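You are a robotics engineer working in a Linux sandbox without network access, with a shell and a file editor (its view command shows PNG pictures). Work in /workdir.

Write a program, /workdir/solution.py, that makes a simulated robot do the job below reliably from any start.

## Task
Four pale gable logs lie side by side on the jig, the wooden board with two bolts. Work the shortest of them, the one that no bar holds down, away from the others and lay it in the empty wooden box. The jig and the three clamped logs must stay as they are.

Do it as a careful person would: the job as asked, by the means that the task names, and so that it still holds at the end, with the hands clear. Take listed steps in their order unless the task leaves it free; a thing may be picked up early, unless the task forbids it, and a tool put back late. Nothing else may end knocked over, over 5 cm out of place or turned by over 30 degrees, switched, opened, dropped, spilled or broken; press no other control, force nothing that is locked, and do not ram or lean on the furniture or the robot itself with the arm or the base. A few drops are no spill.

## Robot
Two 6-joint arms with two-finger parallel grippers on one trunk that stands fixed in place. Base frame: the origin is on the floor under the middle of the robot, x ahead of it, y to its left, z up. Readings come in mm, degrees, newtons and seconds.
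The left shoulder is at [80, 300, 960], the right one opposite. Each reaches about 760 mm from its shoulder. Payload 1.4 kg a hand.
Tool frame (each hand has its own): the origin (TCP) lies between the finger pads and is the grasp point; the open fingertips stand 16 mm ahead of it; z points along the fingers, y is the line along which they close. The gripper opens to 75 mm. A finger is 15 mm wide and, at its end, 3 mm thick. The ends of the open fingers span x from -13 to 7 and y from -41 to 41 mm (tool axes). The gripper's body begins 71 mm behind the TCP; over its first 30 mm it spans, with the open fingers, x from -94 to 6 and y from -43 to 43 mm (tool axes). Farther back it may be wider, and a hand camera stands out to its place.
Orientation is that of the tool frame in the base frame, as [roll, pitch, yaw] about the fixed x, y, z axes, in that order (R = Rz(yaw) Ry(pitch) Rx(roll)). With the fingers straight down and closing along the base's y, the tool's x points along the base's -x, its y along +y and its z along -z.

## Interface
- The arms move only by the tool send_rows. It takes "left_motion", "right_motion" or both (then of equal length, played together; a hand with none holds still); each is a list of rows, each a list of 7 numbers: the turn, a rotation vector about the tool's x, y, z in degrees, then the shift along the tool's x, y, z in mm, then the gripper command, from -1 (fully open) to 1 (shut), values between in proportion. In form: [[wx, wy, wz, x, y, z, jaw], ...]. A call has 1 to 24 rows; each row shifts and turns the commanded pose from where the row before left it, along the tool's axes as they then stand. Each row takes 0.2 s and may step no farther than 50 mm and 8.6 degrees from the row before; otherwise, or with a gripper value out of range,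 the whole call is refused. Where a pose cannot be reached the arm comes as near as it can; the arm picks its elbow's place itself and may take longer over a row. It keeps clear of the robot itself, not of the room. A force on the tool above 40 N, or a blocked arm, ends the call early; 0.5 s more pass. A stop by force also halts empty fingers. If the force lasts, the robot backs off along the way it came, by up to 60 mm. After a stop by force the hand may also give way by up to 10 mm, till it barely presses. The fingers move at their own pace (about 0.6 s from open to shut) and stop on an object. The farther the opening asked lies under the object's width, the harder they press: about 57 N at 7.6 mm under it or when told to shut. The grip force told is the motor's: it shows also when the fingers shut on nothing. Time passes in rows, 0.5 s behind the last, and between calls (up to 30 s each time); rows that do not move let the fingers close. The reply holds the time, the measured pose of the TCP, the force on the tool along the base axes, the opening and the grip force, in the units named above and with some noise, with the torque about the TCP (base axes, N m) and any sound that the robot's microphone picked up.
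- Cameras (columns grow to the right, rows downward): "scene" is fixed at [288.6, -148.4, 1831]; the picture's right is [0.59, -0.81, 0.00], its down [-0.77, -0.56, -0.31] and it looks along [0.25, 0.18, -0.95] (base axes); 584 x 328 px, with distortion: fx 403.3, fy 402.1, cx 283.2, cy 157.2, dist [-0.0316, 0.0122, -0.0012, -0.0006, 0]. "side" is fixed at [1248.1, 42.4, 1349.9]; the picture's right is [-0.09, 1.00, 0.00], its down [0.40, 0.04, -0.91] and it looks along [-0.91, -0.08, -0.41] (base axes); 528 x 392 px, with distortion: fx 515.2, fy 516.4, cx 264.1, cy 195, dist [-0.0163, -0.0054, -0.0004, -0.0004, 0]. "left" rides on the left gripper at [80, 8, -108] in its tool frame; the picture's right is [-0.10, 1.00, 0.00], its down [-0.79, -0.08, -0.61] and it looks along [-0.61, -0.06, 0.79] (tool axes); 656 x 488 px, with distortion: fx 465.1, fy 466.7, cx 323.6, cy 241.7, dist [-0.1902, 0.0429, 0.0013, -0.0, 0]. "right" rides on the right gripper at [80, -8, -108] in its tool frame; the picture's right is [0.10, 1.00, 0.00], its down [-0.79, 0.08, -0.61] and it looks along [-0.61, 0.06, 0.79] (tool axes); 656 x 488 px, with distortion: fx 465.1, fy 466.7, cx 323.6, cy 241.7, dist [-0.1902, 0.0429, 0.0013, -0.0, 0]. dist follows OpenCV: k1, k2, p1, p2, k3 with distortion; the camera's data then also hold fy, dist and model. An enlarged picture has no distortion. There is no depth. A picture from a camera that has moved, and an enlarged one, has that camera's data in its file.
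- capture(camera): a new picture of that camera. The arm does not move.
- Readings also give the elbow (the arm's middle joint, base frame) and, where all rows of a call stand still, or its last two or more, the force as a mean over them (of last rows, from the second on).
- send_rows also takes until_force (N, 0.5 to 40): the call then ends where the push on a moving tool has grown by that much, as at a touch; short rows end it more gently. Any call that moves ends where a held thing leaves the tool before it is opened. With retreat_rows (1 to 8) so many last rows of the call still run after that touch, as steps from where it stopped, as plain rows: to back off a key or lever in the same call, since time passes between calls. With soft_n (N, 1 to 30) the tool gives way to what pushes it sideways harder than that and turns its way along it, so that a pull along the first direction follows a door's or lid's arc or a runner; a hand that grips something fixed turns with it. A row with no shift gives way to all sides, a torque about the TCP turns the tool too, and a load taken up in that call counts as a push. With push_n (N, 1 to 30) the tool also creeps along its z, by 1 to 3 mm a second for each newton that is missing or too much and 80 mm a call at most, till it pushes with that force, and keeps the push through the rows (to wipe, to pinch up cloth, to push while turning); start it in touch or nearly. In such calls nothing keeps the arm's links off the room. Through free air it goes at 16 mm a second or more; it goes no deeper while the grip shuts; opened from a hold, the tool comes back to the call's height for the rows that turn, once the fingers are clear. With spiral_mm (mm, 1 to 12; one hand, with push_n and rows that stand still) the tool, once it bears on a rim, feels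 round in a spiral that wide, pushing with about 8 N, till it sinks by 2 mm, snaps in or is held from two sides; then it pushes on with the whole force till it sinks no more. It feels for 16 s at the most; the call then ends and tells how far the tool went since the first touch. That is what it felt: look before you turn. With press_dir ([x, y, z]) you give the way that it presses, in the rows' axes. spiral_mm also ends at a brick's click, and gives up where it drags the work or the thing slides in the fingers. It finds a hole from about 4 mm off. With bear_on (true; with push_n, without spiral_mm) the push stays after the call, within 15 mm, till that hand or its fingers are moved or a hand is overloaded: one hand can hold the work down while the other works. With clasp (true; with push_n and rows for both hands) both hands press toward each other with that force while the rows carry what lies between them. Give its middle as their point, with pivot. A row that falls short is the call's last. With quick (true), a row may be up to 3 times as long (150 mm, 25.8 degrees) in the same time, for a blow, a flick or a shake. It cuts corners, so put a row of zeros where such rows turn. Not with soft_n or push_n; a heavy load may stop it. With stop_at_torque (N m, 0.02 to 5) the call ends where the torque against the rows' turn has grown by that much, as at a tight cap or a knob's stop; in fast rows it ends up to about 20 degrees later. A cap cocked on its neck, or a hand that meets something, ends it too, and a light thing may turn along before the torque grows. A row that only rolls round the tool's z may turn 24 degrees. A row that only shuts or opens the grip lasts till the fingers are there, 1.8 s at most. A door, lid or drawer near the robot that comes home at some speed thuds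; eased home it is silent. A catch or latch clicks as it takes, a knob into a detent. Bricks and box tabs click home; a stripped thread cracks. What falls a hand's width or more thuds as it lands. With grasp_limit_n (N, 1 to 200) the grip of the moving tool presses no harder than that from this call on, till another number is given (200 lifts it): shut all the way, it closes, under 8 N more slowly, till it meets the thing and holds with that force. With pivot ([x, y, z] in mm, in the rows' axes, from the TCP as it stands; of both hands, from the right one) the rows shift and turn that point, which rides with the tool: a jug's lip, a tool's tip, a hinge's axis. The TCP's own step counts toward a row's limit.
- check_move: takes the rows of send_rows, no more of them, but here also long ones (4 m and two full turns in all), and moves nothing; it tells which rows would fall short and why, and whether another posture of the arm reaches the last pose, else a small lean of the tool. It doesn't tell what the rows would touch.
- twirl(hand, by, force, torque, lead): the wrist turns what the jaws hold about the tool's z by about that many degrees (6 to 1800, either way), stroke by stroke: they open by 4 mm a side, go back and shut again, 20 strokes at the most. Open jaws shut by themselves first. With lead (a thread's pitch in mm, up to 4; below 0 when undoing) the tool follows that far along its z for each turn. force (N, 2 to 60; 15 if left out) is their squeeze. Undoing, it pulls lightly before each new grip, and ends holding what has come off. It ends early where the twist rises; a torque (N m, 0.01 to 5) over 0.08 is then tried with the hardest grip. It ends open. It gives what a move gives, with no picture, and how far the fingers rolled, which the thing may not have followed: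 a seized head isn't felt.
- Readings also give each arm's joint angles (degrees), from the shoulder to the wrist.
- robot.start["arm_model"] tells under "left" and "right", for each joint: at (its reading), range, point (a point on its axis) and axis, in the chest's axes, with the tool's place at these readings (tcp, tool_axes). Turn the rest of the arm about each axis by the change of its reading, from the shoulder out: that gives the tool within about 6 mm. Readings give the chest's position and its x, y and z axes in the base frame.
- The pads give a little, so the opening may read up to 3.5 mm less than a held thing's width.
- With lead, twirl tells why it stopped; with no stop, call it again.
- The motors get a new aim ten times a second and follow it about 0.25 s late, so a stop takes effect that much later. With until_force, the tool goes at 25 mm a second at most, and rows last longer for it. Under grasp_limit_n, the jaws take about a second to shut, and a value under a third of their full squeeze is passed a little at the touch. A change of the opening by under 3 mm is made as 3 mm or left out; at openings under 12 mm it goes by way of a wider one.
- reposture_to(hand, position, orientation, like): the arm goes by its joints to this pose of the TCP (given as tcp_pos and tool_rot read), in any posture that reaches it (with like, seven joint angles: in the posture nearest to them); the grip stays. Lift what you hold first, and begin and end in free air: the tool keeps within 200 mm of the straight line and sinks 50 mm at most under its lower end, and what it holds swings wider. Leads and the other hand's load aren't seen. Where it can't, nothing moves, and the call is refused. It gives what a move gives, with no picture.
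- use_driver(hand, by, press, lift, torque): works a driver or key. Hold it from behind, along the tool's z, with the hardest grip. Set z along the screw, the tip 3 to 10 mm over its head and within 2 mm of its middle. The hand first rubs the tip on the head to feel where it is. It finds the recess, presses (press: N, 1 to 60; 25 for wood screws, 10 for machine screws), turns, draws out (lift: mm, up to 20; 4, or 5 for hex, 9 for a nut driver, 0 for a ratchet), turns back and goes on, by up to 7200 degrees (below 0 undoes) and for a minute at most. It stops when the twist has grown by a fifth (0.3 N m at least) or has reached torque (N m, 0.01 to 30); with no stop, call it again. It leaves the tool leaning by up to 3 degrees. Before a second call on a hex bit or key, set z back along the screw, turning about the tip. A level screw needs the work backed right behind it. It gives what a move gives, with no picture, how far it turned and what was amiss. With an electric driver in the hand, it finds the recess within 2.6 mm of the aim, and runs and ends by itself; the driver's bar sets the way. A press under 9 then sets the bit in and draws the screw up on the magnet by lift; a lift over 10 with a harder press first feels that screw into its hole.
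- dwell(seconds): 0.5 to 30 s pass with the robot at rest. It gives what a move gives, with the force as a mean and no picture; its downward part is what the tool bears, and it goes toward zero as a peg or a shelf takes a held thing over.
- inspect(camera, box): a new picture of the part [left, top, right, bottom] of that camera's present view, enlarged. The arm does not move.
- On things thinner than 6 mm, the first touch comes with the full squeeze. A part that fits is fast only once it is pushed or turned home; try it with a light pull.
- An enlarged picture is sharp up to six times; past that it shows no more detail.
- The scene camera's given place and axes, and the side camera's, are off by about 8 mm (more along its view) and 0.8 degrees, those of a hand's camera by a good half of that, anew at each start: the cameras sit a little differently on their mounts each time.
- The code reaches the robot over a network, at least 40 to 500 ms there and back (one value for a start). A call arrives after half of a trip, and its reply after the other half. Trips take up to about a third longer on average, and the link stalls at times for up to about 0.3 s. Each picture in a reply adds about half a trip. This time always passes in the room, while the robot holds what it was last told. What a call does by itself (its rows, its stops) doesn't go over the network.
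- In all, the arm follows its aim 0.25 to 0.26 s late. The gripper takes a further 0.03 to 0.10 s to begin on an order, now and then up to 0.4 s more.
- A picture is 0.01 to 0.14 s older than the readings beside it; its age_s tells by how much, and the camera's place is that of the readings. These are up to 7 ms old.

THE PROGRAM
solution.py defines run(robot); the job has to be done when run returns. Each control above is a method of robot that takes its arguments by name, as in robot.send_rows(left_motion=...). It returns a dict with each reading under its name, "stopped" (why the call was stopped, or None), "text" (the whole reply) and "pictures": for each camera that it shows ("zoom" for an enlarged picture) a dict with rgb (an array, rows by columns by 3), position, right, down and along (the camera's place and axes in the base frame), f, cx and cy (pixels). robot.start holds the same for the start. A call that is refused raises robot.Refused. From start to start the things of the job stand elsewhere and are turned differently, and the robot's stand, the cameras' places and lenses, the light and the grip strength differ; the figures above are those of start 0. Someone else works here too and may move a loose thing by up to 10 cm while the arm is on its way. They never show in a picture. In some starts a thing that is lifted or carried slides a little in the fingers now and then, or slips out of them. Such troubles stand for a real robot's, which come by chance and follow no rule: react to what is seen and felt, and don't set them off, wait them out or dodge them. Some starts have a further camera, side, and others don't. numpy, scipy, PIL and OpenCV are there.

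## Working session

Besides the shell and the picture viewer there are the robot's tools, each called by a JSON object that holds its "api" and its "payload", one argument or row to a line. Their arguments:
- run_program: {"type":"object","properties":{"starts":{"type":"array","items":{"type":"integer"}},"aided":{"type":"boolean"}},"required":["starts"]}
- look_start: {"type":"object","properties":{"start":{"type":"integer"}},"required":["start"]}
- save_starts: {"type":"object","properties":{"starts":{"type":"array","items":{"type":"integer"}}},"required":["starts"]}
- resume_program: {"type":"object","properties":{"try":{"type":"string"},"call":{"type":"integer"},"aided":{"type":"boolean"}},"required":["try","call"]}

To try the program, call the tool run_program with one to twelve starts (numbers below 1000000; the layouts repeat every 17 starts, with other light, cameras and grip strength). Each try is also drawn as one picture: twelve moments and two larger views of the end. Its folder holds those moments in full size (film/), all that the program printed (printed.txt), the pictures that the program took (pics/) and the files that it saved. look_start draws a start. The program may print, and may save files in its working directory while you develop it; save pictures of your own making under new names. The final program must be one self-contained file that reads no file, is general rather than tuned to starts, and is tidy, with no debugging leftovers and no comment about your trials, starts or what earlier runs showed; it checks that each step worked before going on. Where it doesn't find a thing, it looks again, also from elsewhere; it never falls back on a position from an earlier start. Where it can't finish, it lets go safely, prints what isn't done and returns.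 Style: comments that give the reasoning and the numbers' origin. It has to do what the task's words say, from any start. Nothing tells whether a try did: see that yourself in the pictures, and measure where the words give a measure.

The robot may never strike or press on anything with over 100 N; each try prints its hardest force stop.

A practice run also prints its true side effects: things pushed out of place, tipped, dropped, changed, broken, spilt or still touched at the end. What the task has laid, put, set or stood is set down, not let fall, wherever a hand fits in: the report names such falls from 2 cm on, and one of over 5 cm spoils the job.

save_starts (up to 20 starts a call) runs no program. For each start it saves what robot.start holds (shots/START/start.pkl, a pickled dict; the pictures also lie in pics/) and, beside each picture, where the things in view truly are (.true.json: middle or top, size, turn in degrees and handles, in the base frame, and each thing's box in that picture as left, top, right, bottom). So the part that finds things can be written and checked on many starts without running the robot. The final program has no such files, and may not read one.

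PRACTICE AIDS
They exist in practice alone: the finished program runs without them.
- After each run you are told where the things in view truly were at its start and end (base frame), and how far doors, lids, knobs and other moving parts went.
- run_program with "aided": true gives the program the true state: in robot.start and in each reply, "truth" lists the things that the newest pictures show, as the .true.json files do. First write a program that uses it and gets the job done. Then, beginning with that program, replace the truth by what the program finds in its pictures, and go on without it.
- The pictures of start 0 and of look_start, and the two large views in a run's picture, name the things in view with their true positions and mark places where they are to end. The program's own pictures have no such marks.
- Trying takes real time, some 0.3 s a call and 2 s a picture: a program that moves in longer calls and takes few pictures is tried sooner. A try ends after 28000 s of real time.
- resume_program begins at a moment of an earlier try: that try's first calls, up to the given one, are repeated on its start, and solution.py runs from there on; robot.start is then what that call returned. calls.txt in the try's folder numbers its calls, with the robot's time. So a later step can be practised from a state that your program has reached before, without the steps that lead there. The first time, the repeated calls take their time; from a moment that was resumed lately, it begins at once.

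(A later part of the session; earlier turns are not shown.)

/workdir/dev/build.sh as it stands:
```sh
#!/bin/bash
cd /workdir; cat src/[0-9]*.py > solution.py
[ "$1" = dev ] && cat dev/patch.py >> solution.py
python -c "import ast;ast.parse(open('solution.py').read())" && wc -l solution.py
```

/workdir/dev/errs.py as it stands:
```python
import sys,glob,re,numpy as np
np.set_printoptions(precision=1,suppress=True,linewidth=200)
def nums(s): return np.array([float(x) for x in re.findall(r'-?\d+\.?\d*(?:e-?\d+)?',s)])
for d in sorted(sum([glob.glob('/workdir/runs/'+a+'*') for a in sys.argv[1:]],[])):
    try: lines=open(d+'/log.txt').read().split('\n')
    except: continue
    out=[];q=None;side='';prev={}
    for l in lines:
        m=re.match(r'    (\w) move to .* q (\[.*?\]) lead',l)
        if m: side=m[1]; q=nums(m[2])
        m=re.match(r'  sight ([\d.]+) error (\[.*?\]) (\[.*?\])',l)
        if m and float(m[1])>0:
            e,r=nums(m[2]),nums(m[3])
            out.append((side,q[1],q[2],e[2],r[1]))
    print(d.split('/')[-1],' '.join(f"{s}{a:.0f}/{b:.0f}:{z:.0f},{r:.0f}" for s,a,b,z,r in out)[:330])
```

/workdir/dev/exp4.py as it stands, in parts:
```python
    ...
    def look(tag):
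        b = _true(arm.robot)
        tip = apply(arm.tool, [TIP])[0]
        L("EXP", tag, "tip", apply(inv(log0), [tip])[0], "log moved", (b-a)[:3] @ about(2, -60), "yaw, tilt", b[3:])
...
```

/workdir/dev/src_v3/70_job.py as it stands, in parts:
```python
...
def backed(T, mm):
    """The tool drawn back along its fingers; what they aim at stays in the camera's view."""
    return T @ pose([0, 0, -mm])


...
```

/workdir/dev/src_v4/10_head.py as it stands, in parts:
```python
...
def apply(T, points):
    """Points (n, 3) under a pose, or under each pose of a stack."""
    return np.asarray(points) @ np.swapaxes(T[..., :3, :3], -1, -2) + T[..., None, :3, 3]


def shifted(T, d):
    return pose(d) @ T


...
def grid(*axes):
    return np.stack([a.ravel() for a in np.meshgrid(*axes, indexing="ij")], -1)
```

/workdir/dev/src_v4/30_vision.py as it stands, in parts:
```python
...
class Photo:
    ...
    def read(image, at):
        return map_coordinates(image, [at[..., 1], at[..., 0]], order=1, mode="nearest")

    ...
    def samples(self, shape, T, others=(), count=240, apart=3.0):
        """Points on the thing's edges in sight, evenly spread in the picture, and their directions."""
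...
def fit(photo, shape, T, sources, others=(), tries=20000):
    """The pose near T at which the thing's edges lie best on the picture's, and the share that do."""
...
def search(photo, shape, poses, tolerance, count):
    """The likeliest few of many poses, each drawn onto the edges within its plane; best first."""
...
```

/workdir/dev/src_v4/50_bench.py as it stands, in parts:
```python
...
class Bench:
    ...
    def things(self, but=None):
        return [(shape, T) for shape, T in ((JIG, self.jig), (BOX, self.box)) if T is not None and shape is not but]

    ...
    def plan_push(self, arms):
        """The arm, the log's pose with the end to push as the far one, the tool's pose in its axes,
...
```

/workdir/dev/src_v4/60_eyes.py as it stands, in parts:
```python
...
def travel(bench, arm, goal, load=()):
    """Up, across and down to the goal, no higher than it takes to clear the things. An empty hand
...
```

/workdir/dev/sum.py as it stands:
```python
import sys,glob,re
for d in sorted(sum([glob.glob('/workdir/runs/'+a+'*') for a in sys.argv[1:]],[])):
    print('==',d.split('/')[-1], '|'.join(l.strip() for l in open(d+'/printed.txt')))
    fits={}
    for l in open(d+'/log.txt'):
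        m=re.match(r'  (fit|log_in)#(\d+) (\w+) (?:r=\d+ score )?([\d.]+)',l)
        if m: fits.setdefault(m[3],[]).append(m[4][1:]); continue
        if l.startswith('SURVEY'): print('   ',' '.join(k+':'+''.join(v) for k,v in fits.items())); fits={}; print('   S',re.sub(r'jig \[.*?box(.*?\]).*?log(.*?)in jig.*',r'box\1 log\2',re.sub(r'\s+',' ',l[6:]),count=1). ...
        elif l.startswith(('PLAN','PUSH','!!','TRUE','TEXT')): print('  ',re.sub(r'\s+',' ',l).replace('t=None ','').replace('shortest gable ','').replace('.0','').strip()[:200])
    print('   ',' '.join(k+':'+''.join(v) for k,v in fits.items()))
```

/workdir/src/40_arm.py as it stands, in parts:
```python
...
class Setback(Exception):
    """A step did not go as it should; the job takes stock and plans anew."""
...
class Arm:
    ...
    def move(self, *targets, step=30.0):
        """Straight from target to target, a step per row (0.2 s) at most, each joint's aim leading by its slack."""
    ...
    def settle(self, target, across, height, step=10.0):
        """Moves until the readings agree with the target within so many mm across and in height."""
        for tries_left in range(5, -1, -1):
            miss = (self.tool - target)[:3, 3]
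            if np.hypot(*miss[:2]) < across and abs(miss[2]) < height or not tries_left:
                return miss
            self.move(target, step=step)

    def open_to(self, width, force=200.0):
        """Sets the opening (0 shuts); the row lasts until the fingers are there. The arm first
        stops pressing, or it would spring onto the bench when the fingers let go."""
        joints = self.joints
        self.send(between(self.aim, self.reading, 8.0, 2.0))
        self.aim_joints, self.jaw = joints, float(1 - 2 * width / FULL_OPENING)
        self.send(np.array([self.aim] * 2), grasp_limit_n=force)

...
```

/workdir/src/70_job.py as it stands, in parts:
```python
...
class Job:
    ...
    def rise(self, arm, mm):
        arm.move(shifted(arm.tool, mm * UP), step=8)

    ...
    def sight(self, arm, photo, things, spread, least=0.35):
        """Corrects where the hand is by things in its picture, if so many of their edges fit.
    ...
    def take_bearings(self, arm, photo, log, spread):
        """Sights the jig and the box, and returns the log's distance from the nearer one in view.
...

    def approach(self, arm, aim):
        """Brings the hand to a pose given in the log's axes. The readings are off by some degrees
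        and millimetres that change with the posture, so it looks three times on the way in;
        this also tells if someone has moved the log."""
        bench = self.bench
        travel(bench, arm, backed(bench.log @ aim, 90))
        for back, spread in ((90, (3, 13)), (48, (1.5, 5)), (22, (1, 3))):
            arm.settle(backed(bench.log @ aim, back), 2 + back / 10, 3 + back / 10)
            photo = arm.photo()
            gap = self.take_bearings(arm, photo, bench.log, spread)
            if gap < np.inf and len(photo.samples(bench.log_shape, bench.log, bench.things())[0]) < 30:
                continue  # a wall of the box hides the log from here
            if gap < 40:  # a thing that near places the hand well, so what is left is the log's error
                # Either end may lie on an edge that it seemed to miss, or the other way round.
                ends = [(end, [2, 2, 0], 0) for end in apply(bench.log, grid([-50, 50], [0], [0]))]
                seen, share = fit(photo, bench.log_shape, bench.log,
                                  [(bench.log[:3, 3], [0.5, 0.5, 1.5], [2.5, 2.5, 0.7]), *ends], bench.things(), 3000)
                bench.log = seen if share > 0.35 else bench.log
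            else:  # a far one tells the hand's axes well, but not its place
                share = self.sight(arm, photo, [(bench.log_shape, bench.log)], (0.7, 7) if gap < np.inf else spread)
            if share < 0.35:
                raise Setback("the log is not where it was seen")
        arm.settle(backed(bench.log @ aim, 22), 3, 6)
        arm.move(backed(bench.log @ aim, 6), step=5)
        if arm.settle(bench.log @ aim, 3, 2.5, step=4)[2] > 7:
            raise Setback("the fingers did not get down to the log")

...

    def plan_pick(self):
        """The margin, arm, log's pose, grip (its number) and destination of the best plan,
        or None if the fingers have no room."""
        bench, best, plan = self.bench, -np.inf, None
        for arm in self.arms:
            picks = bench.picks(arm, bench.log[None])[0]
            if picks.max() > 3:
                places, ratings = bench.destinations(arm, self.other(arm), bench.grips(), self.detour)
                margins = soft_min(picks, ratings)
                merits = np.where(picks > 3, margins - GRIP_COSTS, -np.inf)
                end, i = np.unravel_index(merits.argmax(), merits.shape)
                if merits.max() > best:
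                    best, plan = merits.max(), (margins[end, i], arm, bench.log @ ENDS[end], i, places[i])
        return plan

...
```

{"api": "run_program", "payload": {
  "starts": [6,40,57,20,24,35,36,37],
  "aided": true
}}

```text
start 6: the program ran to its end; ended at 253 s after 128 calls; force stops 0; side effects: none; picture: runs/027_start6/film.png
truly, at the start (base frame, mm): shortest gable log middle [586.0, 121.0, 887.0], turned -60.0 degrees; kit box top [580.0, -299.0, 875.0], turned -170.0 degrees; short gable log middle [602.0, 131.0, 888.0], turned -60.0 degrees; long gable log middle [619.0, 141.0, 890.0], turned -60.0 degrees; kit box middle [580.0, -299.0, 900.0], turned -170.0 degrees; longest gable log middle [636.0, 151.0, 891.0], turned -60.0 degrees; small parts jig middle [667.0, 180.0, 905.0], turned -90.0 degrees; long hold-down bar middle [659.0, 147.0, 906.0], turned -33.0 degrees; left wing nut middle [661.0, 145.0, 921.0], turned -90.0 degrees; heel block middle [717.0, 111.0, 897.0], turned -120.0 degrees; heel block middle [665.0, 21.0, 893.0], turned -60.0 degrees; eraser middle [785.0, 340.0, 876.0], turned -102.0 degrees
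truly, at the end (base frame, mm): shortest gable log middle [561.0, -303.0, 882.0], turned 10.0 degrees; kit box top [580.0, -299.0, 875.0], turned -170.0 degrees; kit box middle [580.0, -299.0, 900.0], turned -170.0 degrees; short gable log middle [602.0, 133.0, 888.0], turned -60.0 degrees; long gable log middle [619.0, 141.0, 890.0], turned -60.0 degrees; longest gable log middle [636.0, 151.0, 891.0], turned -60.0 degrees; small parts jig middle [667.0, 180.0, 905.0], turned -90.0 degrees; long hold-down bar middle [659.0, 147.0, 906.0], turned -33.0 degrees; left wing nut middle [661.0, 145.0, 921.0], turned -90.0 degrees
truly, parts that move: left cupboard door turns from 0 (shut) to 110 (open) degrees: 0 at the start, 0 to 0 on the way, 0 at the end
Setback: the log is not where it was seen
The shortest log lies in the box.

start 40: the program ran to its end; ended at 221 s after 112 calls; force stops 0; side effects: none; picture: runs/027_start40/film.png
truly, at the start (base frame, mm): shortest gable log middle [586.0, 121.0, 887.0], turned -60.0 degrees; kit box top [580.0, -299.0, 875.0], turned -170.0 degrees; short gable log middle [602.0, 131.0, 888.0], turned -60.0 degrees; long gable log middle [619.0, 141.0, 890.0], turned -60.0 degrees; kit box middle [580.0, -299.0, 900.0], turned -170.0 degrees; longest gable log middle [636.0, 151.0, 891.0], turned -60.0 degrees; small parts jig middle [667.0, 180.0, 905.0], turned -90.0 degrees; long hold-down bar middle [659.0, 147.0, 906.0], turned -33.0 degrees; left wing nut middle [661.0, 145.0, 921.0], turned -90.0 degrees; heel block middle [717.0, 111.0, 897.0], turned -120.0 degrees; heel block middle [665.0, 21.0, 893.0], turned -60.0 degrees; eraser middle [785.0, 340.0, 876.0], turned -102.0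 degrees
truly, at the end (base frame, mm): shortest gable log middle [566.0, -305.0, 882.0], turned 9.0 degrees; kit box top [580.0, -299.0, 875.0], turned -170.0 degrees; kit box middle [580.0, -299.0, 900.0], turned -170.0 degrees; short gable log middle [603.0, 132.0, 888.0], turned -60.0 degrees; long gable log middle [619.0, 141.0, 890.0], turned -60.0 degrees; longest gable log middle [636.0, 151.0, 891.0], turned -60.0 degrees; small parts jig middle [667.0, 180.0, 905.0], turned -90.0 degrees; long hold-down bar middle [659.0, 147.0, 906.0], turned -33.0 degrees; left wing nut middle [661.0, 145.0, 921.0], turned -90.0 degrees
truly, parts that move: left cupboard door turns from 0 (shut) to 110 (open) degrees: 0 at the start, 0 to 0 on the way, 0 at the end
The shortest log lies in the box.

start 57: the program ran to its end; ended at 285 s after 122 calls; force stops 0; side effects: none; picture: runs/027_start57/film.png
truly, at the start (base frame, mm): shortest gable log middle [586.0, 121.0, 887.0], turned -60.0 degrees; kit box top [580.0, -299.0, 875.0], turned -170.0 degrees; short gable log middle [602.0, 131.0, 888.0], turned -60.0 degrees; long gable log middle [619.0, 141.0, 890.0], turned -60.0 degrees; kit box middle [580.0, -299.0, 900.0], turned -170.0 degrees; longest gable log middle [636.0, 151.0, 891.0], turned -60.0 degrees; small parts jig middle [667.0, 180.0, 905.0], turned -90.0 degrees; long hold-down bar middle [659.0, 147.0, 906.0], turned -33.0 degrees; left wing nut middle [661.0, 145.0, 921.0], turned -90.0 degrees; heel block middle [717.0, 111.0, 897.0], turned -120.0 degrees; heel block middle [665.0, 21.0, 893.0], turned -60.0 degrees; eraser middle [785.0, 340.0, 876.0], turned -102.0 degrees
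truly, at the end (base frame, mm): shortest gable log middle [566.0, -305.0, 882.0], turned 9.0 degrees; kit box top [580.0, -299.0, 875.0], turned -170.0 degrees; kit box middle [580.0, -299.0, 900.0], turned -170.0 degrees; short gable log middle [603.0, 131.0, 888.0], turned -59.0 degrees; long gable log middle [619.0, 141.0, 890.0], turned -59.0 degrees; longest gable log middle [636.0, 151.0, 891.0], turned -60.0 degrees; small parts jig middle [667.0, 180.0, 905.0], turned -90.0 degrees; long hold-down bar middle [659.0, 147.0, 906.0], turned -33.0 degrees; left wing nut middle [661.0, 145.0, 921.0], turned -90.0 degrees
Setback: the log is not where it was seen
The shortest log lies in the box.

start 20: the program ran to its end; ended at 255 s after 119 calls; force stops 0; side effects: none; picture: runs/027_start20/film.png
truly, at the start (base frame, mm): shortest gable log middle [536.0, 121.0, 887.0], turned -60.0 degrees; kit box top [563.0, -208.0, 875.0], turned -120.0 degrees; short gable log middle [552.0, 131.0, 888.0], turned -60.0 degrees; long gable log middle [569.0, 141.0, 890.0], turned -60.0 degrees; longest gable log middle [586.0, 151.0, 891.0], turned -60.0 degrees; small parts jig middle [617.0, 180.0, 905.0], turned -90.0 degrees; long hold-down bar middle [609.0, 147.0, 906.0], turned -33.0 degrees; left wing nut middle [611.0, 145.0, 921.0], turned -90.0 degrees; kit box middle [563.0, -208.0, 900.0], turned -120.0 degrees; heel block middle [667.0, 111.0, 897.0], turned -120.0 degrees; eraser middle [735.0, 340.0, 876.0], turned -102.0 degrees; heel block middle [615.0, 21.0, 893.0], turned -60.0 degrees; pine offcut middle [741.0, -240.0, 877.0], turned -133.0 degrees
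truly, at the end (base frame, mm): shortest gable log middle [563.0, -233.0, 882.0], turned 49.0 degrees; kit box top [564.0, -210.0, 875.0], turned -121.0 degrees; kit box middle [564.0, -210.0, 900.0], turned -121.0 degrees; short gable log middle [553.0, 131.0, 888.0], turned -60.0 degrees; long gable log middle [569.0, 141.0, 890.0], turned -60.0 degrees; longest gable log middle [586.0, 151.0, 891.0], turned -60.0 degrees; small parts jig middle [617.0, 180.0, 905.0], turned -90.0 degrees; long hold-down bar middle [609.0, 147.0, 906.0], turned -33.0 degrees; left wing nut middle [611.0, 145.0, 921.0], turned -90.0 degrees; eraser middle [735.0, 340.0, 876.0], turned -102.0 degrees
Setback: the log is not where it was seen
The shortest log lies in the box.

start 24: the program ran to its end; ended at 203 s after 109 calls; force stops 0; side effects: none; picture: runs/027_start24/film.png
truly, at the start (base frame, mm): shortest gable log middle [586.0, 221.0, 887.0], turned -60.0 degrees; kit box top [628.0, -59.0, 875.0], turned -1.0 degrees; short gable log middle [602.0, 231.0, 888.0], turned -60.0 degrees; long gable log middle [619.0, 241.0, 890.0], turned -60.0 degrees; longest gable log middle [636.0, 251.0, 891.0], turned -60.0 degrees; long hold-down bar middle [659.0, 247.0, 906.0], turned -33.0 degrees; left wing nut middle [661.0, 245.0, 921.0], turned -90.0 degrees; small parts jig middle [667.0, 280.0, 905.0], turned -90.0 degrees; heel block middle [665.0, 121.0, 893.0], turned -60.0 degrees; heel block middle [717.0, 211.0, 897.0], turned -120.0 degrees; kit box middle [628.0, -59.0, 900.0], turned -1.0 degrees; sanding block middle [800.0, -320.0, 885.0], turned -82.0 degrees; eraser middle [785.0, 440.0, 876.0], turned -102.0 degrees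; pine offcut middle [791.0, -140.0, 877.0], turned -133.0 degrees; pine offcut middle [800.0, -95.0, 877.0], turned -9.0 degrees
truly, at the end (base frame, mm): shortest gable log middle [608.0, -49.0, 882.0], turned 9.0 degrees; kit box top [628.0, -59.0, 875.0], turned -1.0 degrees; short gable log middle [602.0, 231.0, 888.0], turned -60.0 degrees; long gable log middle [619.0, 241.0, 890.0], turned -60.0 degrees; longest gable log middle [636.0, 251.0, 891.0], turned -60.0 degrees; long hold-down bar middle [659.0, 248.0, 906.0], turned -33.0 degrees; left wing nut middle [661.0, 245.0, 921.0], turned -90.0 degrees; small parts jig middle [667.0, 280.0, 905.0], turned -90.0 degrees
The shortest log lies in the box.

start 35: the program ran to its end; ended at 234 s after 119 calls; force stops 0; side effects: none; picture: runs/027_start35/film.png
truly, at the start (base frame, mm): shortest gable log middle [536.0, 221.0, 887.0], turned -60.0 degrees; kit box top [501.0, -151.0, 875.0], turned 84.0 degrees; short gable log middle [552.0, 231.0, 888.0], turned -60.0 degrees; long gable log middle [569.0, 241.0, 890.0], turned -60.0 degrees; longest gable log middle [586.0, 251.0, 891.0], turned -60.0 degrees; long hold-down bar middle [609.0, 247.0, 906.0], turned -33.0 degrees; left wing nut middle [611.0, 245.0, 921.0], turned -90.0 degrees; small parts jig middle [617.0, 280.0, 905.0], turned -90.0 degrees; kit box middle [501.0, -151.0, 900.0], turned 84.0 degrees; heel block middle [615.0, 121.0, 893.0], turned -60.0 degrees; heel block middle [667.0, 211.0, 897.0], turned -120.0 degrees; eraser middle [735.0, 440.0, 876.0], turned -102.0 degrees
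truly, at the end (base frame, mm): shortest gable log middle [515.0, -172.0, 882.0], turned 74.0 degrees; kit box top [501.0, -151.0, 875.0], turned 84.0 degrees; kit box middle [501.0, -151.0, 900.0], turned 84.0 degrees; short gable log middle [553.0, 231.0, 888.0], turned -59.0 degrees; long gable log middle [569.0, 241.0, 890.0], turned -59.0 degrees; longest gable log middle [586.0, 251.0, 891.0], turned -60.0 degrees; left wing nut middle [611.0, 245.0, 921.0], turned -90.0 degrees; long hold-down bar middle [609.0, 247.0, 906.0], turned -33.0 degrees; small parts jig middle [617.0, 280.0, 905.0], turned -90.0 degrees; heel block middle [667.0, 211.0, 897.0], turned -120.0 degrees; heel block middle [615.0, 121.0, 893.0], turned -60.0 degrees
Setback: the log is not where it was seen
The shortest log lies in the box.

start 36: the program ran to its end; ended at 206 s after 105 calls; force stops 0; side effects: none; picture: runs/027_start36/film.png
truly, at the start (base frame, mm): shortest gable log middle [536.0, 121.0, 887.0], turned -60.0 degrees; kit box top [567.0, -278.0, 875.0], turned 10.0 degrees; short gable log middle [552.0, 131.0, 888.0], turned -60.0 degrees; long gable log middle [569.0, 141.0, 890.0], turned -60.0 degrees; longest gable log middle [586.0, 151.0, 891.0], turned -60.0 degrees; small parts jig middle [617.0, 180.0, 905.0], turned -90.0 degrees; long hold-down bar middle [609.0, 147.0, 906.0], turned -33.0 degrees; kit box middle [567.0, -278.0, 900.0], turned 10.0 degrees; left wing nut middle [611.0, 145.0, 921.0], turned -90.0 degrees; heel block middle [667.0, 111.0, 897.0], turned -120.0 degrees; eraser middle [735.0, 340.0, 876.0], turned -102.0 degrees; heel block middle [615.0, 21.0, 893.0], turned -60.0 degrees; pine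 offcut middle [741.0, -240.0, 877.0], turned -133.0 degrees
truly, at the end (base frame, mm): shortest gable log middle [560.0, -280.0, 882.0], turned 10.0 degrees; kit box top [567.0, -278.0, 875.0], turned 10.0 degrees; kit box middle [567.0, -278.0, 900.0], turned 10.0 degrees; short gable log middle [552.0, 131.0, 888.0], turned -60.0 degrees; long gable log middle [569.0, 141.0, 890.0], turned -60.0 degrees; longest gable log middle [586.0, 151.0, 891.0], turned -60.0 degrees; left wing nut middle [611.0, 146.0, 921.0], turned -90.0 degrees; long hold-down bar middle [609.0, 148.0, 906.0], turned -33.0 degrees; small parts jig middle [617.0, 180.0, 905.0], turned -90.0 degrees; heel block middle [667.0, 111.0, 897.0], turned -120.0 degrees; eraser middle [735.0, 340.0, 876.0], turned -102.0 degrees; sanding block middle [750.0, -420.0, 885.0], turned -82.0 degrees
The shortest log lies in the box.

start 37: the program ran to its end; ended at 214 s after 119 calls; force stops 0; side effects: none; picture: runs/027_start37/film.png
truly, at the start (base frame, mm): shortest gable log middle [536.0, 121.0, 887.0], turned -60.0 degrees; kit box top [563.0, -208.0, 875.0], turned -120.0 degrees; short gable log middle [552.0, 131.0, 888.0], turned -60.0 degrees; long gable log middle [569.0, 141.0, 890.0], turned -60.0 degrees; longest gable log middle [586.0, 151.0, 891.0], turned -60.0 degrees; small parts jig middle [617.0, 180.0, 905.0], turned -90.0 degrees; long hold-down bar middle [609.0, 147.0, 906.0], turned -33.0 degrees; left wing nut middle [611.0, 145.0, 921.0], turned -90.0 degrees; kit box middle [563.0, -208.0, 900.0], turned -120.0 degrees; heel block middle [667.0, 111.0, 897.0], turned -120.0 degrees; eraser middle [735.0, 340.0, 876.0],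 turned -102.0 degrees; heel block middle [615.0, 21.0, 893.0], turned -60.0 degrees; pine offcut middle [741.0, -240.0, 877.0], turned -133.0 degrees
truly, at the end (base frame, mm): shortest gable log middle [566.0, -229.0, 882.0], turned 50.0 degrees; kit box top [563.0, -208.0, 875.0], turned -120.0 degrees; kit box middle [563.0, -208.0, 900.0], turned -120.0 degrees; short gable log middle [552.0, 131.0, 888.0], turned -60.0 degrees; long gable log middle [569.0, 141.0, 890.0], turned -60.0 degrees; longest gable log middle [586.0, 151.0, 891.0], turned -60.0 degrees; small parts jig middle [617.0, 180.0, 905.0], turned -90.0 degrees; long hold-down bar middle [609.0, 148.0, 906.0], turned -33.0 degrees; left wing nut middle [611.0, 146.0, 921.0], turned -90.0 degrees; eraser middle [735.0, 340.0, 876.0], turned -102.0 degrees; heel block middle [667.0, 111.0, 897.0], turned -120.0 degrees
Setback: the log is not where it was seen
The shortest log lies in the box.
```

```bash
cd /workdir && python dev/sum.py 027_start6 027_start57 027_start20 027_start35 027_start37 | cut -c1-170; python dev/errs.py 027_
```

```text
== 027_start20 Setback: the log is not where it was seen|The shortest log lies in the box.
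   TRUE log [536, 121, 887] -60 5 [877, 897]
   TRUE kit box [563, -208, 900] -120 0 [870, 930]
    FING:.89.89 JIG:.70.72 BOX:.83 scene:.81
   S box [ 560.5 -212.8 870. ] log [534. 116.9 887. ] [ 4.5 -2.5 -59.8]
   PLAN None
   PUSH left [534. 116.9 887. ] [ 4.5 -2.5 -59.8] [63.5 0. 12.2] [180. 30. 180.]
   TRUE log [485, 172, 877] -54 0 [870, 884]
    hJIGBOX:.72.73.73 LOG:.72.68.86 JIG:.73.75 BOX:.82 scene:.81
   S box [ 560.5 -212.8 870. ] log [483.3 167.4 877. ] [ 0. 0. 126.]
   PLAN (9.3, 'left', -54, -2, 38, '[492. -40. 877.] [0. 0. 0.]')
   TRUE log [494, -38, 908] -1 1 [900, 916]
   TRUE log [498, -38, 877] 0 0 [870, 884]
    hJIGBOX:.62.62.65 LOG:.78.72.66 hBOXJIG:.68 JIG:.73 BOX:.82.78 scene:.85
   S box [ 560.5 -212.8 870. ] log [494.7 -42.5 877. ] [0. 0. 0.3]
   PLAN (21.8, 'right', 0, -2, 25, '[ 548.4 -233.6 882. ] [ 0. 0. 59.9]')
   TRUE log [587, -39, 877] 0 0 [870, 884]
   !! pick the log is not where it was seen
    hBOXJIG:.64.64 LOG:.77.12 JIG:.73 BOX:.82.78.65 scene:.62.90
   S box [ 560.5 -212.8 870. ] log [585. -43.4 877. ] [ 0. 0. -179.9]
   PLAN (7.4, 'right', 0, -2, 38, '[ 556.2 -238. 882. ] [ 0. 0. 49.9]')
   TRUE log [561, -235, 957] 50 1 [950, 965]
   TRUE kit box [564, -210, 900] -121 0 [870, 930]
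   TRUE log [560, -234, 919] 49 0 [911, 926]
   TRUE log [563, -233, 882] 49 0 [875, 889]
    hBOXJIG:.61.61.62 LOG:.67.63.62 hBOX:.58.58 BOX:.59.59.81.80 JIG:.73 scene:.85
   S box [ 561.5 -214.7 870. ] log [ 560.7 -237.6 882. ] [ 0. 0. 49.3]
    
== 027_start35 Setback: the log is not where it was seen|The shortest log lies in the box.
   TRUE log [536, 221, 887] -60 5 [877, 897]
   TRUE kit box [501, -151, 900] 84 0 [870, 930]
    FING:.83.85 JIG:.71.72 BOX:.73 scene:.89
   S box [ 501.6 -173.7 870. ] log [536. 196.8 887. ] [ 4.5 -2.5 -59.5]
   PLAN None
   PUSH left [536. 196.8 887. ] [ 4.5 -2.5 -59.5] [63.5 0. 12.2] [180. 30. 180.]
   TRUE log [490, 274, 882] -56 7 [870, 894]
    hJIGBOX:.70.73.72 LOG:.60.74.83 JIG:.72.78 BOX:.72 scene:.77
   S box [ 501.6 -173.8 870. ] log [490.4 251.9 877. ] [ 0. 0. 124.6]
   PLAN (17.3, 'left', -55, -36, 38, '[492. 24. 877.] [ 0. 0. 12.]')
   TRUE log [492, 56, 913] 12 3 [904, 921]
   TRUE log [494, 47, 877] 12 0 [870, 884]
    hJIGBOX:.55.55.56.52 LOG:.62.65.64 JIG:.72.77 BOX:.72 scene:.87
   S box [ 501.6 -173.8 870. ] log [494.9 24.5 877. ] [ 0. 0. 12.]
   PLAN (20.7, 'right', 12, -2, 25, '[ 499.3 -197.7 882. ] [ 0. 0. 84.4]')
   TRUE log [543, 72, 877] 12 0 [870, 884]
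   !! pick the log is not where it was seen
    hJIGBOX:.62.58 LOG:.71.15 JIG:.72.78 BOX:.72 scene:.85
   S box [ 501.6 -173.8 870. ] log [543. 48.5 877. ] [ 0. 0. 12.]
   PLAN (17, 'right', 12, -2, 38, '[ 508.2 -198.6 882. ] [ 0. 0. 74.4]')
   TRUE log [508, -178, 951] 74 2 [942, 960]
   TRUE log [511, -173, 920] 73 0 [913, 928]
   TRUE log [515, -172, 882] 74 0 [875, 889]
    hJIGBOX:.59.57 LOG:.68.70.64 hJIG:.55 hBOX:.64.54 BOX:.64.54.72.79 JIG:.73 scene:.81
   S box [ 501.6 -173.7 870. ] log [ 515.7 -195.1 882. ] [ 0. 0. 73.6]
    
== 027_start37 Setback: the log is not where it was seen|The shortest log lies in the box.
   TRUE log [536, 121, 887] -60 5 [877, 897]
   TRUE kit box [563, -208, 900] -120 0 [870, 930]
    FING:.85.84 JIG:.70.75 BOX:.70 scene:.80
   S box [ 558.9 -213.1 870. ] log [531.1 115.6 887.1] [ 4.5 -2.5 -59. ]
   PLAN None
   PUSH left [531.1 115.6 887.1] [ 4.5 -2.5 -59. ] [63.5 0. 12.2] [180. 30. 180.]
   TRUE log [484, 172, 877] -52 0 [870, 884]
    hJIGBOX:.64.68.66 LOG:.60.62.84 JIG:.72.78 BOX:.70 scene:.88
   S box [ 559.3 -213.9 870. ] log [479.7 165.9 877. ] [ 0. 0. 128.1]
   PLAN (9.4, 'left', -52, -2, 38, '[480. -56. 877.] [ 0. 0. 12.]')
   TRUE log [484, -52, 906] 11 1 [898, 915]
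   TRUE log [486, -52, 877] 12 0 [870, 884]
    hJIGBOX:.53.53.51 LOG:.64.67.56 hBOXJIG:.52 JIG:.72 BOX:.71.71 scene:.87
   S box [ 559.2 -214. 870. ] log [482.5 -57.6 877. ] [ 0. 0. 11.9]
   PLAN (22.2, 'right', 12, -2, 19, '[ 553.2 -224.4 882. ] [ 0. 0. 60.1]')
   TRUE log [540, -30, 877] 12 0 [870, 884]
   !! pick the log is not where it was seen
    hBOXJIG:.56.55 LOG:.70.01 JIG:.72 BOX:.70.72 scene:.87
   S box [ 559.3 -214. 870. ] log [537.2 -36.1 877. ] [ 0. 0. 11.8]
   PLAN (19.2, 'right', 12, -2, 38, '[ 555.1 -239.3 882. ] [ 0. 0. 50.1]')
   TRUE log [561, -237, 955] 50 1 [947, 962]
   TRUE log [561, -230, 918] 50 1 [910, 926]
   TRUE log [566, -229, 882] 50 0 [875, 889]
    hJIGBOX:.56.55.51 LOG:.58.65.70 hBOX:.55.56 BOX:.55.57.71.72 JIG:.72 scene:.86
   S box [ 559.2 -214. 870. ] log [ 562.4 -235.1 882. ] [ 0. 0. 50.3]
    
== 027_start57 Setback: the log is not where it was seen|The shortest log lies in the box.
   TRUE log [586, 121, 887] -60 5 [877, 897]
   TRUE kit box [580, -299, 900] -170 0 [870, 930]
    FING:.88.90 JIG:.68.71 BOX:.71 scene:.86
   S box [ 568.2 -295.9 870. ] log [575.9 125.2 887. ] [ 4.5 -2.5 -59.9]
   PLAN None
   PUSH left [575.9 125.2 887. ] [ 4.5 -2.5 -59.9] [62.4 0. 11.9] [180. 34. 180.]
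   TRUE log [537, 157, 882] -47 6 [870, 894]
    hJIGBOX:.72.70.71 LOG:.63.79.77 JIG:.70.71 BOX:.71 scene:.71
   S box [ 568.4 -296. 870. ] log [527.1 161.6 877. ] [ 0. 0. 133.]
   PLAN (16.9, 'left', -47, -2, 34, '[528. -24. 877.] [ 0. 0. -12.]')
   TRUE log [536, -36, 909] -12 4 [899, 919]
   TRUE log [544, -34, 877] -12 0 [870, 884]
    hJIGBOX:.58.60.56.59 LOG:.62.62.61 JIG:.70.78 BOX:.71 scene:.79
   S box [ 568.4 -296. 870. ] log [534.3 -29.4 877. ] [ 0. 0. 168.3]
   PLAN (20.9, 'right', -12, -2, 34, '[ 544.7 -299.8 882. ] [0. 0. 9.2]')
   TRUE log [579, -100, 877] -12 0 [870, 884]
   !! pick the log is not where it was seen
    hJIGBOX:.68.70 LOG:.72.01 JIG:.70.77 BOX:.71 scene:.83
   S box [ 568.4 -296. 870. ] log [569.7 -95.1 877. ] [ 0. 0. 167.6]
   PLAN (20.9, 'right', -12, -2, 34, '[ 544.7 -299.8 882. ] [0. 0. 9.2]')
   TRUE log [549, -296, 955] 9 2 [947, 963]
   TRUE log [559, -304, 916] 9 0 [909, 923]
   TRUE log [566, -305, 882] 9 0 [875, 889]
    hJIGBOX:.67.72.73 hLOG:.80.72.73 hBOX:.68.63 BOX:.67.63.71.75 JIG:.70 scene:.86
   S box [ 568.4 -296. 870. ] log [ 553.8 -301.1 882. ] [0. 0. 9.1]
    
== 027_start6 Setback: the log is not where it was seen|The shortest log lies in the box.
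   TRUE log [586, 121, 887] -60 5 [877, 897]
   TRUE kit box [580, -299, 900] -170 0 [870, 930]
    FING:.90.82 JIG:.73.71 BOX:.70 scene:.76
   S box [ 586.4 -297.9 870. ] log [589.9 120.3 887. ] [ -4.5 2.5 120.8]
   PLAN None
   PUSH left [589.9 120.3 887. ] [ 4.5 -2.5 -59.2] [61.4 0. 11.5] [180. 38. 180.]
   TRUE log [584, 122, 887] -59 5 [877, 897]
   TRUE log [533, 153, 882] -36 6 [870, 894]
    hJIGBOX:.74.72.72 LOG:.62.76.87 JIG:.73.73 BOX:.70 scene:.82
   S box [ 587. -298.4 870. ] log [537.4 151.9 881.8] [ -1.5 5. 144.8]
   PLAN (17.7, 'left', -35, -2, 38, '[540. -56. 877.] [ 0. 0. -12.]')
   TRUE log [531, -61, 910] -13 7 [896, 923]
   TRUE log [534, -61, 877] -12 0 [870, 884]
    hJIGBOX:.58.53.47.63 LOG:.68.68.63 JIG:.74.78 BOX:.70 scene:.93
   S box [ 587.1 -298.5 870. ] log [539.5 -61.1 877. ] [ 0. 0. 168.]
   PLAN (21.4, 'right', -12, -2, 30, '[ 563.5 -302.6 882. ] [0. 0. 9.9]')
   TRUE log [540, -146, 877] -18 0 [870, 884]
   !! pick the log is not where it was seen
    hJIGBOX:.53 hLOG:.17 JIG:.74.77.68 BOX:.70 scene:.34.91
   S box [ 587.1 -298.5 870. ] log [ 546.4 -145.4 877. ] [ 0. 0. 162.8]
   PLAN (21.8, 'right', -17, -2, 25, '[ 563.5 -302.6 882. ] [0. 0. 9.9]')
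   TRUE log [555, -299, 963] 9 1 [955, 970]
   TRUE log [559, -304, 915] 10 0 [907, 922]
   TRUE log [561, -303, 882] 10 0 [875, 889]
    hBOXJIG:.54.56 hLOG:.75.76.66 hBOX:.62.53.48 BOX:.53.48.70.75 JIG:.74 scene:.83
   S box [ 587.1 -298.5 870. ] log [ 567.8 -302.2 882. ] [ 0. 0. 10.]
    
027_start20 l38/58:1,-1 l44/55:1,-1 l48/54:1,-1 l10/102:4,-1 l16/103:3,-1 l20/103:2,-1 l46/58:-2,1 r34/64:-0,-0 r40/62:-0,-0 r38/64:-1,-0 r44/61:-0,0 r49/56:-1,0 r34/68:0,-0 r34/76:0,0
027_start24 l43/52:-11,4 l40/64:-12,4 l45/60:-10,4 l21/86:-8,4 l24/90:-8,4 l27/90:-8,4 l33/78:-6,2 r40/61:-9,5 r41/67:-13,5 r45/64:-15,4 r53/34:-13,4 r51/47:-14,5
027_start35 l33/64:-7,2 l34/70:-7,2 l36/72:-7,2 l12/98:-3,1 l14/104:-4,1 l15/108:-4,1 l28/86:-8,3 r44/46:0,-2 r54/36:0,-2 r45/52:1,-2 r51/49:-1,-2 r56/44:0,-2 r34/67:-1,-1 r32/76:-2,-1
027_start36 l31/68:-14,4 l38/64:-16,4 l41/64:-16,4 l4/108:-14,4 l9/110:-14,4 l14/111:-15,4 l46/58:-23,2 r36/59:2,-2 r40/60:2,-2 r42/62:2,-2 r42/62:2,-3 r52/33:2,-2 r47/48:1,-2
027_start37 l37/59:1,-0 l45/54:1,-0 l49/52:1,-0 l10/103:4,-1 l15/105:3,-1 l19/105:3,-1 l56/40:-2,1 r36/59:2,0 r40/61:2,0 r26/84:1,0 r32/81:0,0 r37/78:-0,0 r34/67:1,-0 r34/75:1,0
027_start40 l48/43:13,-5 l59/33:8,-5 l62/33:8,-5 l21/88:16,-4 l27/90:12,-6 l29/91:13,-6 l60/33:7,-4 r41/54:-12,4 r41/54:-14,4 r40/61:-13,4 r40/61:-16,3 r43/61:-14,4 r43/61:-15,3 r27/74:-8,4 r29/81:-9,4
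027_start57 l44/48:11,-5 l59/33:8,-5 l60/36:10,-5 l29/75:11,-5 l30/82:12,-5 l32/84:11,-5 l60/34:7,-4 r39/58:-13,4 r41/62:-13,4 r34/66:-13,4 r34/66:-16,4 r39/66:-12,5 r39/66:-15,4 r42/66:-12,4 r42/66:-15,4 r23/82:-10,5 r25/88:-10,5
027_start6 l43/52:13,-5 l60/32:8,-5 l60/36:10,-5 l21/88:17,-4 l26/91:14,-5 l30/88:14,-5 l60/34:8,-4 r40/56:-12,4 r32/66:-8,4 r32/66:-16,4 r34/70:-7,4 r34/70:-13,4 r36/72:-9,4 r36/72:-12,4 r34/62:-7,4 r34/72:-8,4
```

```bash
cd /workdir && sed -n '/^PUSH/,/^clear_hands/p' runs/027_start6/log.txt | cut -c1-200; cat > dev/pushes.py <<'E'
import sys,glob,re,numpy as np
np.set_printoptions(precision=1,suppress=True,linewidth=200)
def nums(s): return np.array([float(x) for x in re.findall(r'-?\d+\.?\d*(?:e-?\d+)?',s)])
al=np.array([-.5,.866]); la=np.array([.866,.5])
for d in sorted(sum([glob.glob('/workdir/runs/'+a+'*') for a in sys.argv[1:]],[])):
    t=open(d+'/log.txt').read()
    a=t.index('\nPUSH'); b=t.index('\nclear_hands',a); seg=t[a:b].split('\n')
    errs=[nums(re.search(r'err (\[.*?\])',l)[1]) for l in seg if 'move to' in l]
    se=[nums(re.search(r'error (\[.*?\])',l)[1]) for l in seg if 'sight' in l]
    tr=[nums(l.split('log')[1]) for l in t[:t.index('\nSURVEY',b)].split('\n') if l.startswith('TRUE') and 'gable' in l]
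    mv=tr[-1][:2]-tr[0][:2]
    print(d.split('/')[-1],'start lat %.1f z %.1f | end lat %.1f z %.1f | err first-last lat %.1f z %.1f | log along %.0f lat %.0f yaw %.0f tilt %.0f'%(errs[-3][:2]@la,errs[-3][2],errs[-2][:2]@la,errs[-2][2],(se[0]-se[-1])[:2]@la,(se[0]-se[-1])[2],mv@al,mv@la,tr[-1][3],tr[-1][4]))
E
python dev/pushes.py 017_ 019_ 022_start1 022_start8 022_start9 027_
```

```text
PUSH left [589.9 120.3 887. ] [  4.5  -2.5 -59.2] [61.4  0.  11.5] [180.  38. 180.]
    l open_to 0 {} [310.8 371.5 991.6] w 0.0
    l move to [585.5 115.  969.3] err [-0.9 -1.5  2.7] [-0.2 -0.3 -0.4] q [ 15.   43.3  52.5  50.1  65.5 -38.4] lead [ 0.2 -0.3 -0.  -0.2  0.1 -0.1] w 0.0 
  fit#7 hJIGBOX 0.74 d [ -5.6   5.1 -18.5] [ 1.3  5.  -1.3]
  sight 0.74 error [-1.5 -4.7 12.7] [-1.4 -5.   1.4]
  fit#8 LOG 0.62 d [0.4 0.6 0.2] [-0.1  0.1  0.2]
    l move to [602.4  93.7 937.8] err [-0.4  0.1  0.6] [-0.2 -0.4 -0.1] q [ 16.   59.5  31.7  59.9  65.6 -38.2] lead [ 0.2  0.2  1.  -0.8  0.2  0.5] w 0.0 
  fit#9 hJIGBOX 0.72 d [ 7.3 -3.2  5.2] [0. 0. 0.]
  sight 0.72 error [-8.9 -1.4  7.5] [-1.4 -5.   1.4]
  fit#10 LOG 0.76 d [-0.8  0.2  0.2] [ 0.3  0.2 -0.4]
    l move to [611.5  79.9 918. ] err [-2.5 -0.  -7.4] [-1.5 -2.9  1.2] q [ 17.4  60.9  35.1  51.5  66.6 -35.9] lead [ 0.1  1.2 -1.5  0.4  0.3  0.3] w 0.0 
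    l move to [611.5  79.9 918. ] err [ 2.7  1.5 -8.3] [-1.4 -3.1  1.3] q [ 17.1  63.4  30.5  53.7  66.6 -36.2] lead [-0.  -0.9  1.9 -0.7  0.3 -0.2] w 0.0 
    l move to [611.5  79.9 918. ] err [-0.4 -0.   0.1] [-1.7 -4.1  1. ] q [ 17.3  59.9  35.8  50.7  66.6 -36.2] lead [ 0.2  0.5 -2.2  1.2  0.3 -0.2] w 0.0 
TRUE t=None shortest gable log [584.0, 122.0, 887.0] -59.0 5 [877.0, 897.0]
  fit#11 hJIGBOX 0.72 d [ 1.3 -0.1 -2.2] [ 0.1 -0.2 -0. ]
  sight 0.72 error [-10.   -1.2  10.2] [-1.6 -4.8  1.4]
  fit#12 LOG 0.87 d [-1.3  0.5  0.1] [0.4 0.3 0.4]
    l move to [610.7  80.4 917.7] err [-1.   0.5 -0.1] [-1.6 -3.5  1.2] q [ 17.4  61.7  32.6  53.   67.3 -36. ] lead [ 0.3  0.7 -0.2  0.2  0.4  0.3] w 0.0 
    l move to [616.7  72.1 905.4] err [ 1.6 -1.4 -1.2] [-2.2 -4.9  1.1] q [ 18.1  63.4  33.1  49.   67.6 -35.2] lead [0.3 0.6 0.2 0.3 0.4 0.3] w 0.0 
    l move to [619.   69.  900.8] err [ 3.4 -1.  -1.7] [-2.4 -5.2  1.3] q [ 18.2  65.   31.3  48.7  67.7 -34.8] lead [ 0.4 -0.3  1.4 -0.4  0.6  0.2] w 0.0 
    l move to [619.   69.  900.8] err [-2.3  1.3 -0.2] [-1.7 -4.4  1.4] q [ 18.3  63.6  33.3  49.2  68.1 -34.9] lead [ 0.4 -0.5  0.3 -0.2  0.3  0.2] w 0.0 
    l move to [575.1 141.8 898.4] err [0.4 0.3 0.2] [-0.1  0.   0.1] q [ 11.9  49.   58.8  46.   64.5 -42.6] lead [-0.1 -0.8  0.3  0.3 -0.3 -0.3] w 0.0 
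    l move to [575.5 142.1 933.6] err [ -3.5   0.6 -10. ] [-0.   1.4  0.1] q [ 11.9  49.5  51.9  53.7  64.3 -42.4] lead [-0.1  0.3 -1.5  0.6 -0.   0.2] w 0.0 
clear_hands t=11
017_start17 start lat 1.0 z -0.3 | end lat -0.5 z -1.3 | err first-last lat -0.8 z 0.2 | log along 71 lat -17 yaw -53 tilt 0
017_start18 start lat 1.6 z 0.0 | end lat 1.2 z 1.2 | err first-last lat -1.4 z -0.5 | log along 70 lat -17 yaw -55 tilt 0
017_start19 start lat -0.1 z -0.2 | end lat 0.0 z 0.8 | err first-last lat -1.1 z 1.1 | log along 69 lat -21 yaw -51 tilt 0
017_start21 start lat -1.5 z -1.5 | end lat -0.3 z 2.4 | err first-last lat -0.9 z -0.3 | log along 72 lat -14 yaw -58 tilt 0
017_start22 start lat -0.1 z -1.4 | end lat 2.3 z 0.4 | err first-last lat -1.2 z 0.6 | log along 66 lat -23 yaw -50 tilt 0
017_start23 start lat 1.6 z -0.2 | end lat -1.5 z -2.7 | err first-last lat 5.5 z 3.3 | log along 50 lat -28 yaw -39 tilt 6
019_start25 start lat -0.3 z -1.2 | end lat 2.5 z 3.4 | err first-last lat -0.1 z -0.1 | log along 73 lat -16 yaw -54 tilt 0
019_start26 start lat -0.7 z 1.4 | end lat 0.8 z 1.6 | err first-last lat 0.4 z -0.6 | log along 68 lat -23 yaw -49 tilt 0
019_start27 start lat -0.8 z -1.9 | end lat 0.9 z 3.0 | err first-last lat -0.1 z -0.9 | log along 70 lat -16 yaw -52 tilt 6
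019_start28 start lat 0.0 z 1.0 | end lat 1.7 z 1.4 | err first-last lat 0.2 z 0.1 | log along 69 lat -20 yaw -51 tilt 0
019_start29 start lat -1.0 z -1.7 | end lat 0.8 z 2.9 | err first-last lat -1.3 z 0.1 | log along 70 lat -20 yaw -50 tilt 0
019_start31 start lat 0.6 z -0.3 | end lat 0.0 z -0.6 | err first-last lat 0.1 z -0.2 | log along 69 lat -24 yaw -46 tilt 0
022_start11 start lat -1.1 z -1.6 | end lat 2.1 z -0.1 | err first-last lat -0.1 z 0.0 | log along 67 lat -25 yaw -48 tilt 0
022_start12 start lat 0.7 z 0.2 | end lat -0.4 z -1.6 | err first-last lat -0.6 z 0.3 | log along 68 lat -21 yaw -51 tilt 0
022_start16 start lat 0.6 z -0.5 | end lat 2.8 z -1.1 | err first-last lat 0.2 z 0.3 | log along 60 lat -26 yaw -47 tilt 6
022_start8 start lat 1.0 z 1.5 | end lat 2.5 z 3.6 | err first-last lat 0.4 z -1.3 | log along 69 lat -25 yaw -45 tilt 0
022_start9 start lat -0.7 z 2.4 | end lat 1.9 z 1.7 | err first-last lat 0.9 z 0.6 | log along 63 lat -26 yaw -44 tilt 6
027_start20 start lat 0.1 z -1.6 | end lat -0.2 z 1.9 | err first-last lat -0.2 z -0.1 | log along 70 lat -19 yaw -54 tilt 0
027_start24 start lat 0.4 z -2.1 | end lat -0.9 z -1.1 | err first-last lat -0.5 z -1.1 | log along 71 lat -19 yaw -52 tilt 0
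027_start35 start lat -1.6 z -1.7 | end lat 0.7 z 3.4 | err first-last lat -0.1 z 0.2 | log along 69 lat -13 yaw -56 tilt 7
027_start36 start lat -0.7 z -1.3 | end lat -0.2 z 0.1 | err first-last lat -1.1 z 1.3 | log along 68 lat -20 yaw -51 tilt 0
027_start37 start lat -0.5 z -2.1 | end lat -0.3 z 0.0 | err first-last lat -0.3 z -0.6 | log along 70 lat -20 yaw -52 tilt 0
027_start40 start lat -0.6 z 2.2 | end lat -1.8 z -0.2 | err first-last lat 2.8 z 4.5 | log along 57 lat -29 yaw -39 tilt 6
027_start57 start lat -0.7 z -2.6 | end lat -0.5 z -0.3 | err first-last lat 4.5 z 0.9 | log along 56 lat -24 yaw -47 tilt 6
027_start6 start lat -1.3 z -0.2 | end lat 0.5 z 0.2 | err first-last lat 5.6 z 2.5 | log along 54 lat -30 yaw -36 tilt 6
```

```bash
cd /workdir && python - <<'E'
def sub(path, old, new):
    s=open(path).read(); assert s.count(old)==1,(path,old,s.count(old)); open(path,'w').write(s.replace(old,new))
J='src/70_job.py'
s=open(J).read()
a=s.index('    def approach('); b=s.index('    def plan_pick(')
s=s[:a]+'''    def sight_log(self, arm, spread):
        """Takes a picture and corrects by it where the hand is, and where the log."""
        bench, photo = self.bench, arm.photo()
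        gap = self.take_bearings(arm, photo, bench.log, spread)
        if gap < np.inf and len(photo.samples(bench.log_shape, bench.log, bench.things())[0]) < 30:
            return  # a wall of the box hides the log from here
        if gap < 40:  # a thing that near places the hand well, so what is left is the log's error
            # Either end may lie on an edge that it seemed to miss, or the other way round.
            ends = [(end, [2, 2, 0], 0) for end in apply(bench.log, grid([-50, 50], [0], [0]))]
            seen, share = fit(photo, bench.log_shape, bench.log,
                              [(bench.log[:3, 3], [0.5, 0.5, 1.5], [2.5, 2.5, 0.7]), *ends], bench.things(), 3000)
            bench.log = seen if share > 0.35 else bench.log
        else:  # a far one tells the hand's axes well, but not its place
            share = self.sight(arm, photo, [(bench.log_shape, bench.log)], (0.7, 7) if gap < np.inf else spread)
        if share < 0.35:
            raise Setback("the log is not where it was seen")

    def approach(self, arm, aim):
        """Brings the hand to a pose given in the log's axes. The readings are off by some degrees
        and millimetres that change with the posture, so it looks three times on the way in;
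        this also tells if someone has moved the log. Returns the error found at the first look.
        At the last, the tips are still 11 mm above the log, more than the joints' slack."""
        bench, errors = self.bench, []
        travel(bench, arm, backed(bench.log @ aim, 90))
        for back, spread in ((90, (3, 13)), (52, (1.5, 5)), (28, (1, 3))):
            arm.settle(backed(bench.log @ aim, back), 2 + back / 10, 3 + back / 10)
            self.sight_log(arm, spread)
            errors.append(arm.error)
        arm.settle(backed(bench.log @ aim, 26), 3, 6)
        arm.move(backed(bench.log @ aim, 6), step=5)
        if arm.settle(bench.log @ aim, 3, 2.5, step=4)[2] > 7:
            raise Setback("the fingers did not get down to the log")
        return errors[0]

    def push(self):
        """Draws the log out of the row along its length, with the shut fingertips hooked behind
        its far end. That takes no friction, and too little force to shift the jig. As it
        passes the board's slanting edge, the log veers away from its neighbours."""
        bench = self.bench
        arm, bench.log, start, stroke = bench.plan_push(self.arms)
        arm.open_to(0)
        arm.error = self.approach(arm, start)  # the stroke ends in about the posture of the first look
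        way = -bench.log[:3, 0]
        arm.move(shifted(bench.log @ start, stroke * way), step=4)
        bench.log = shifted(bench.log, 0.7 * stroke * way)  # where to look for it first
        self.rise(arm, 35)

'''+s[b:]
open(J,'w').write(s)
E
dev/build.sh dev
```

```text
1325 solution.py
```

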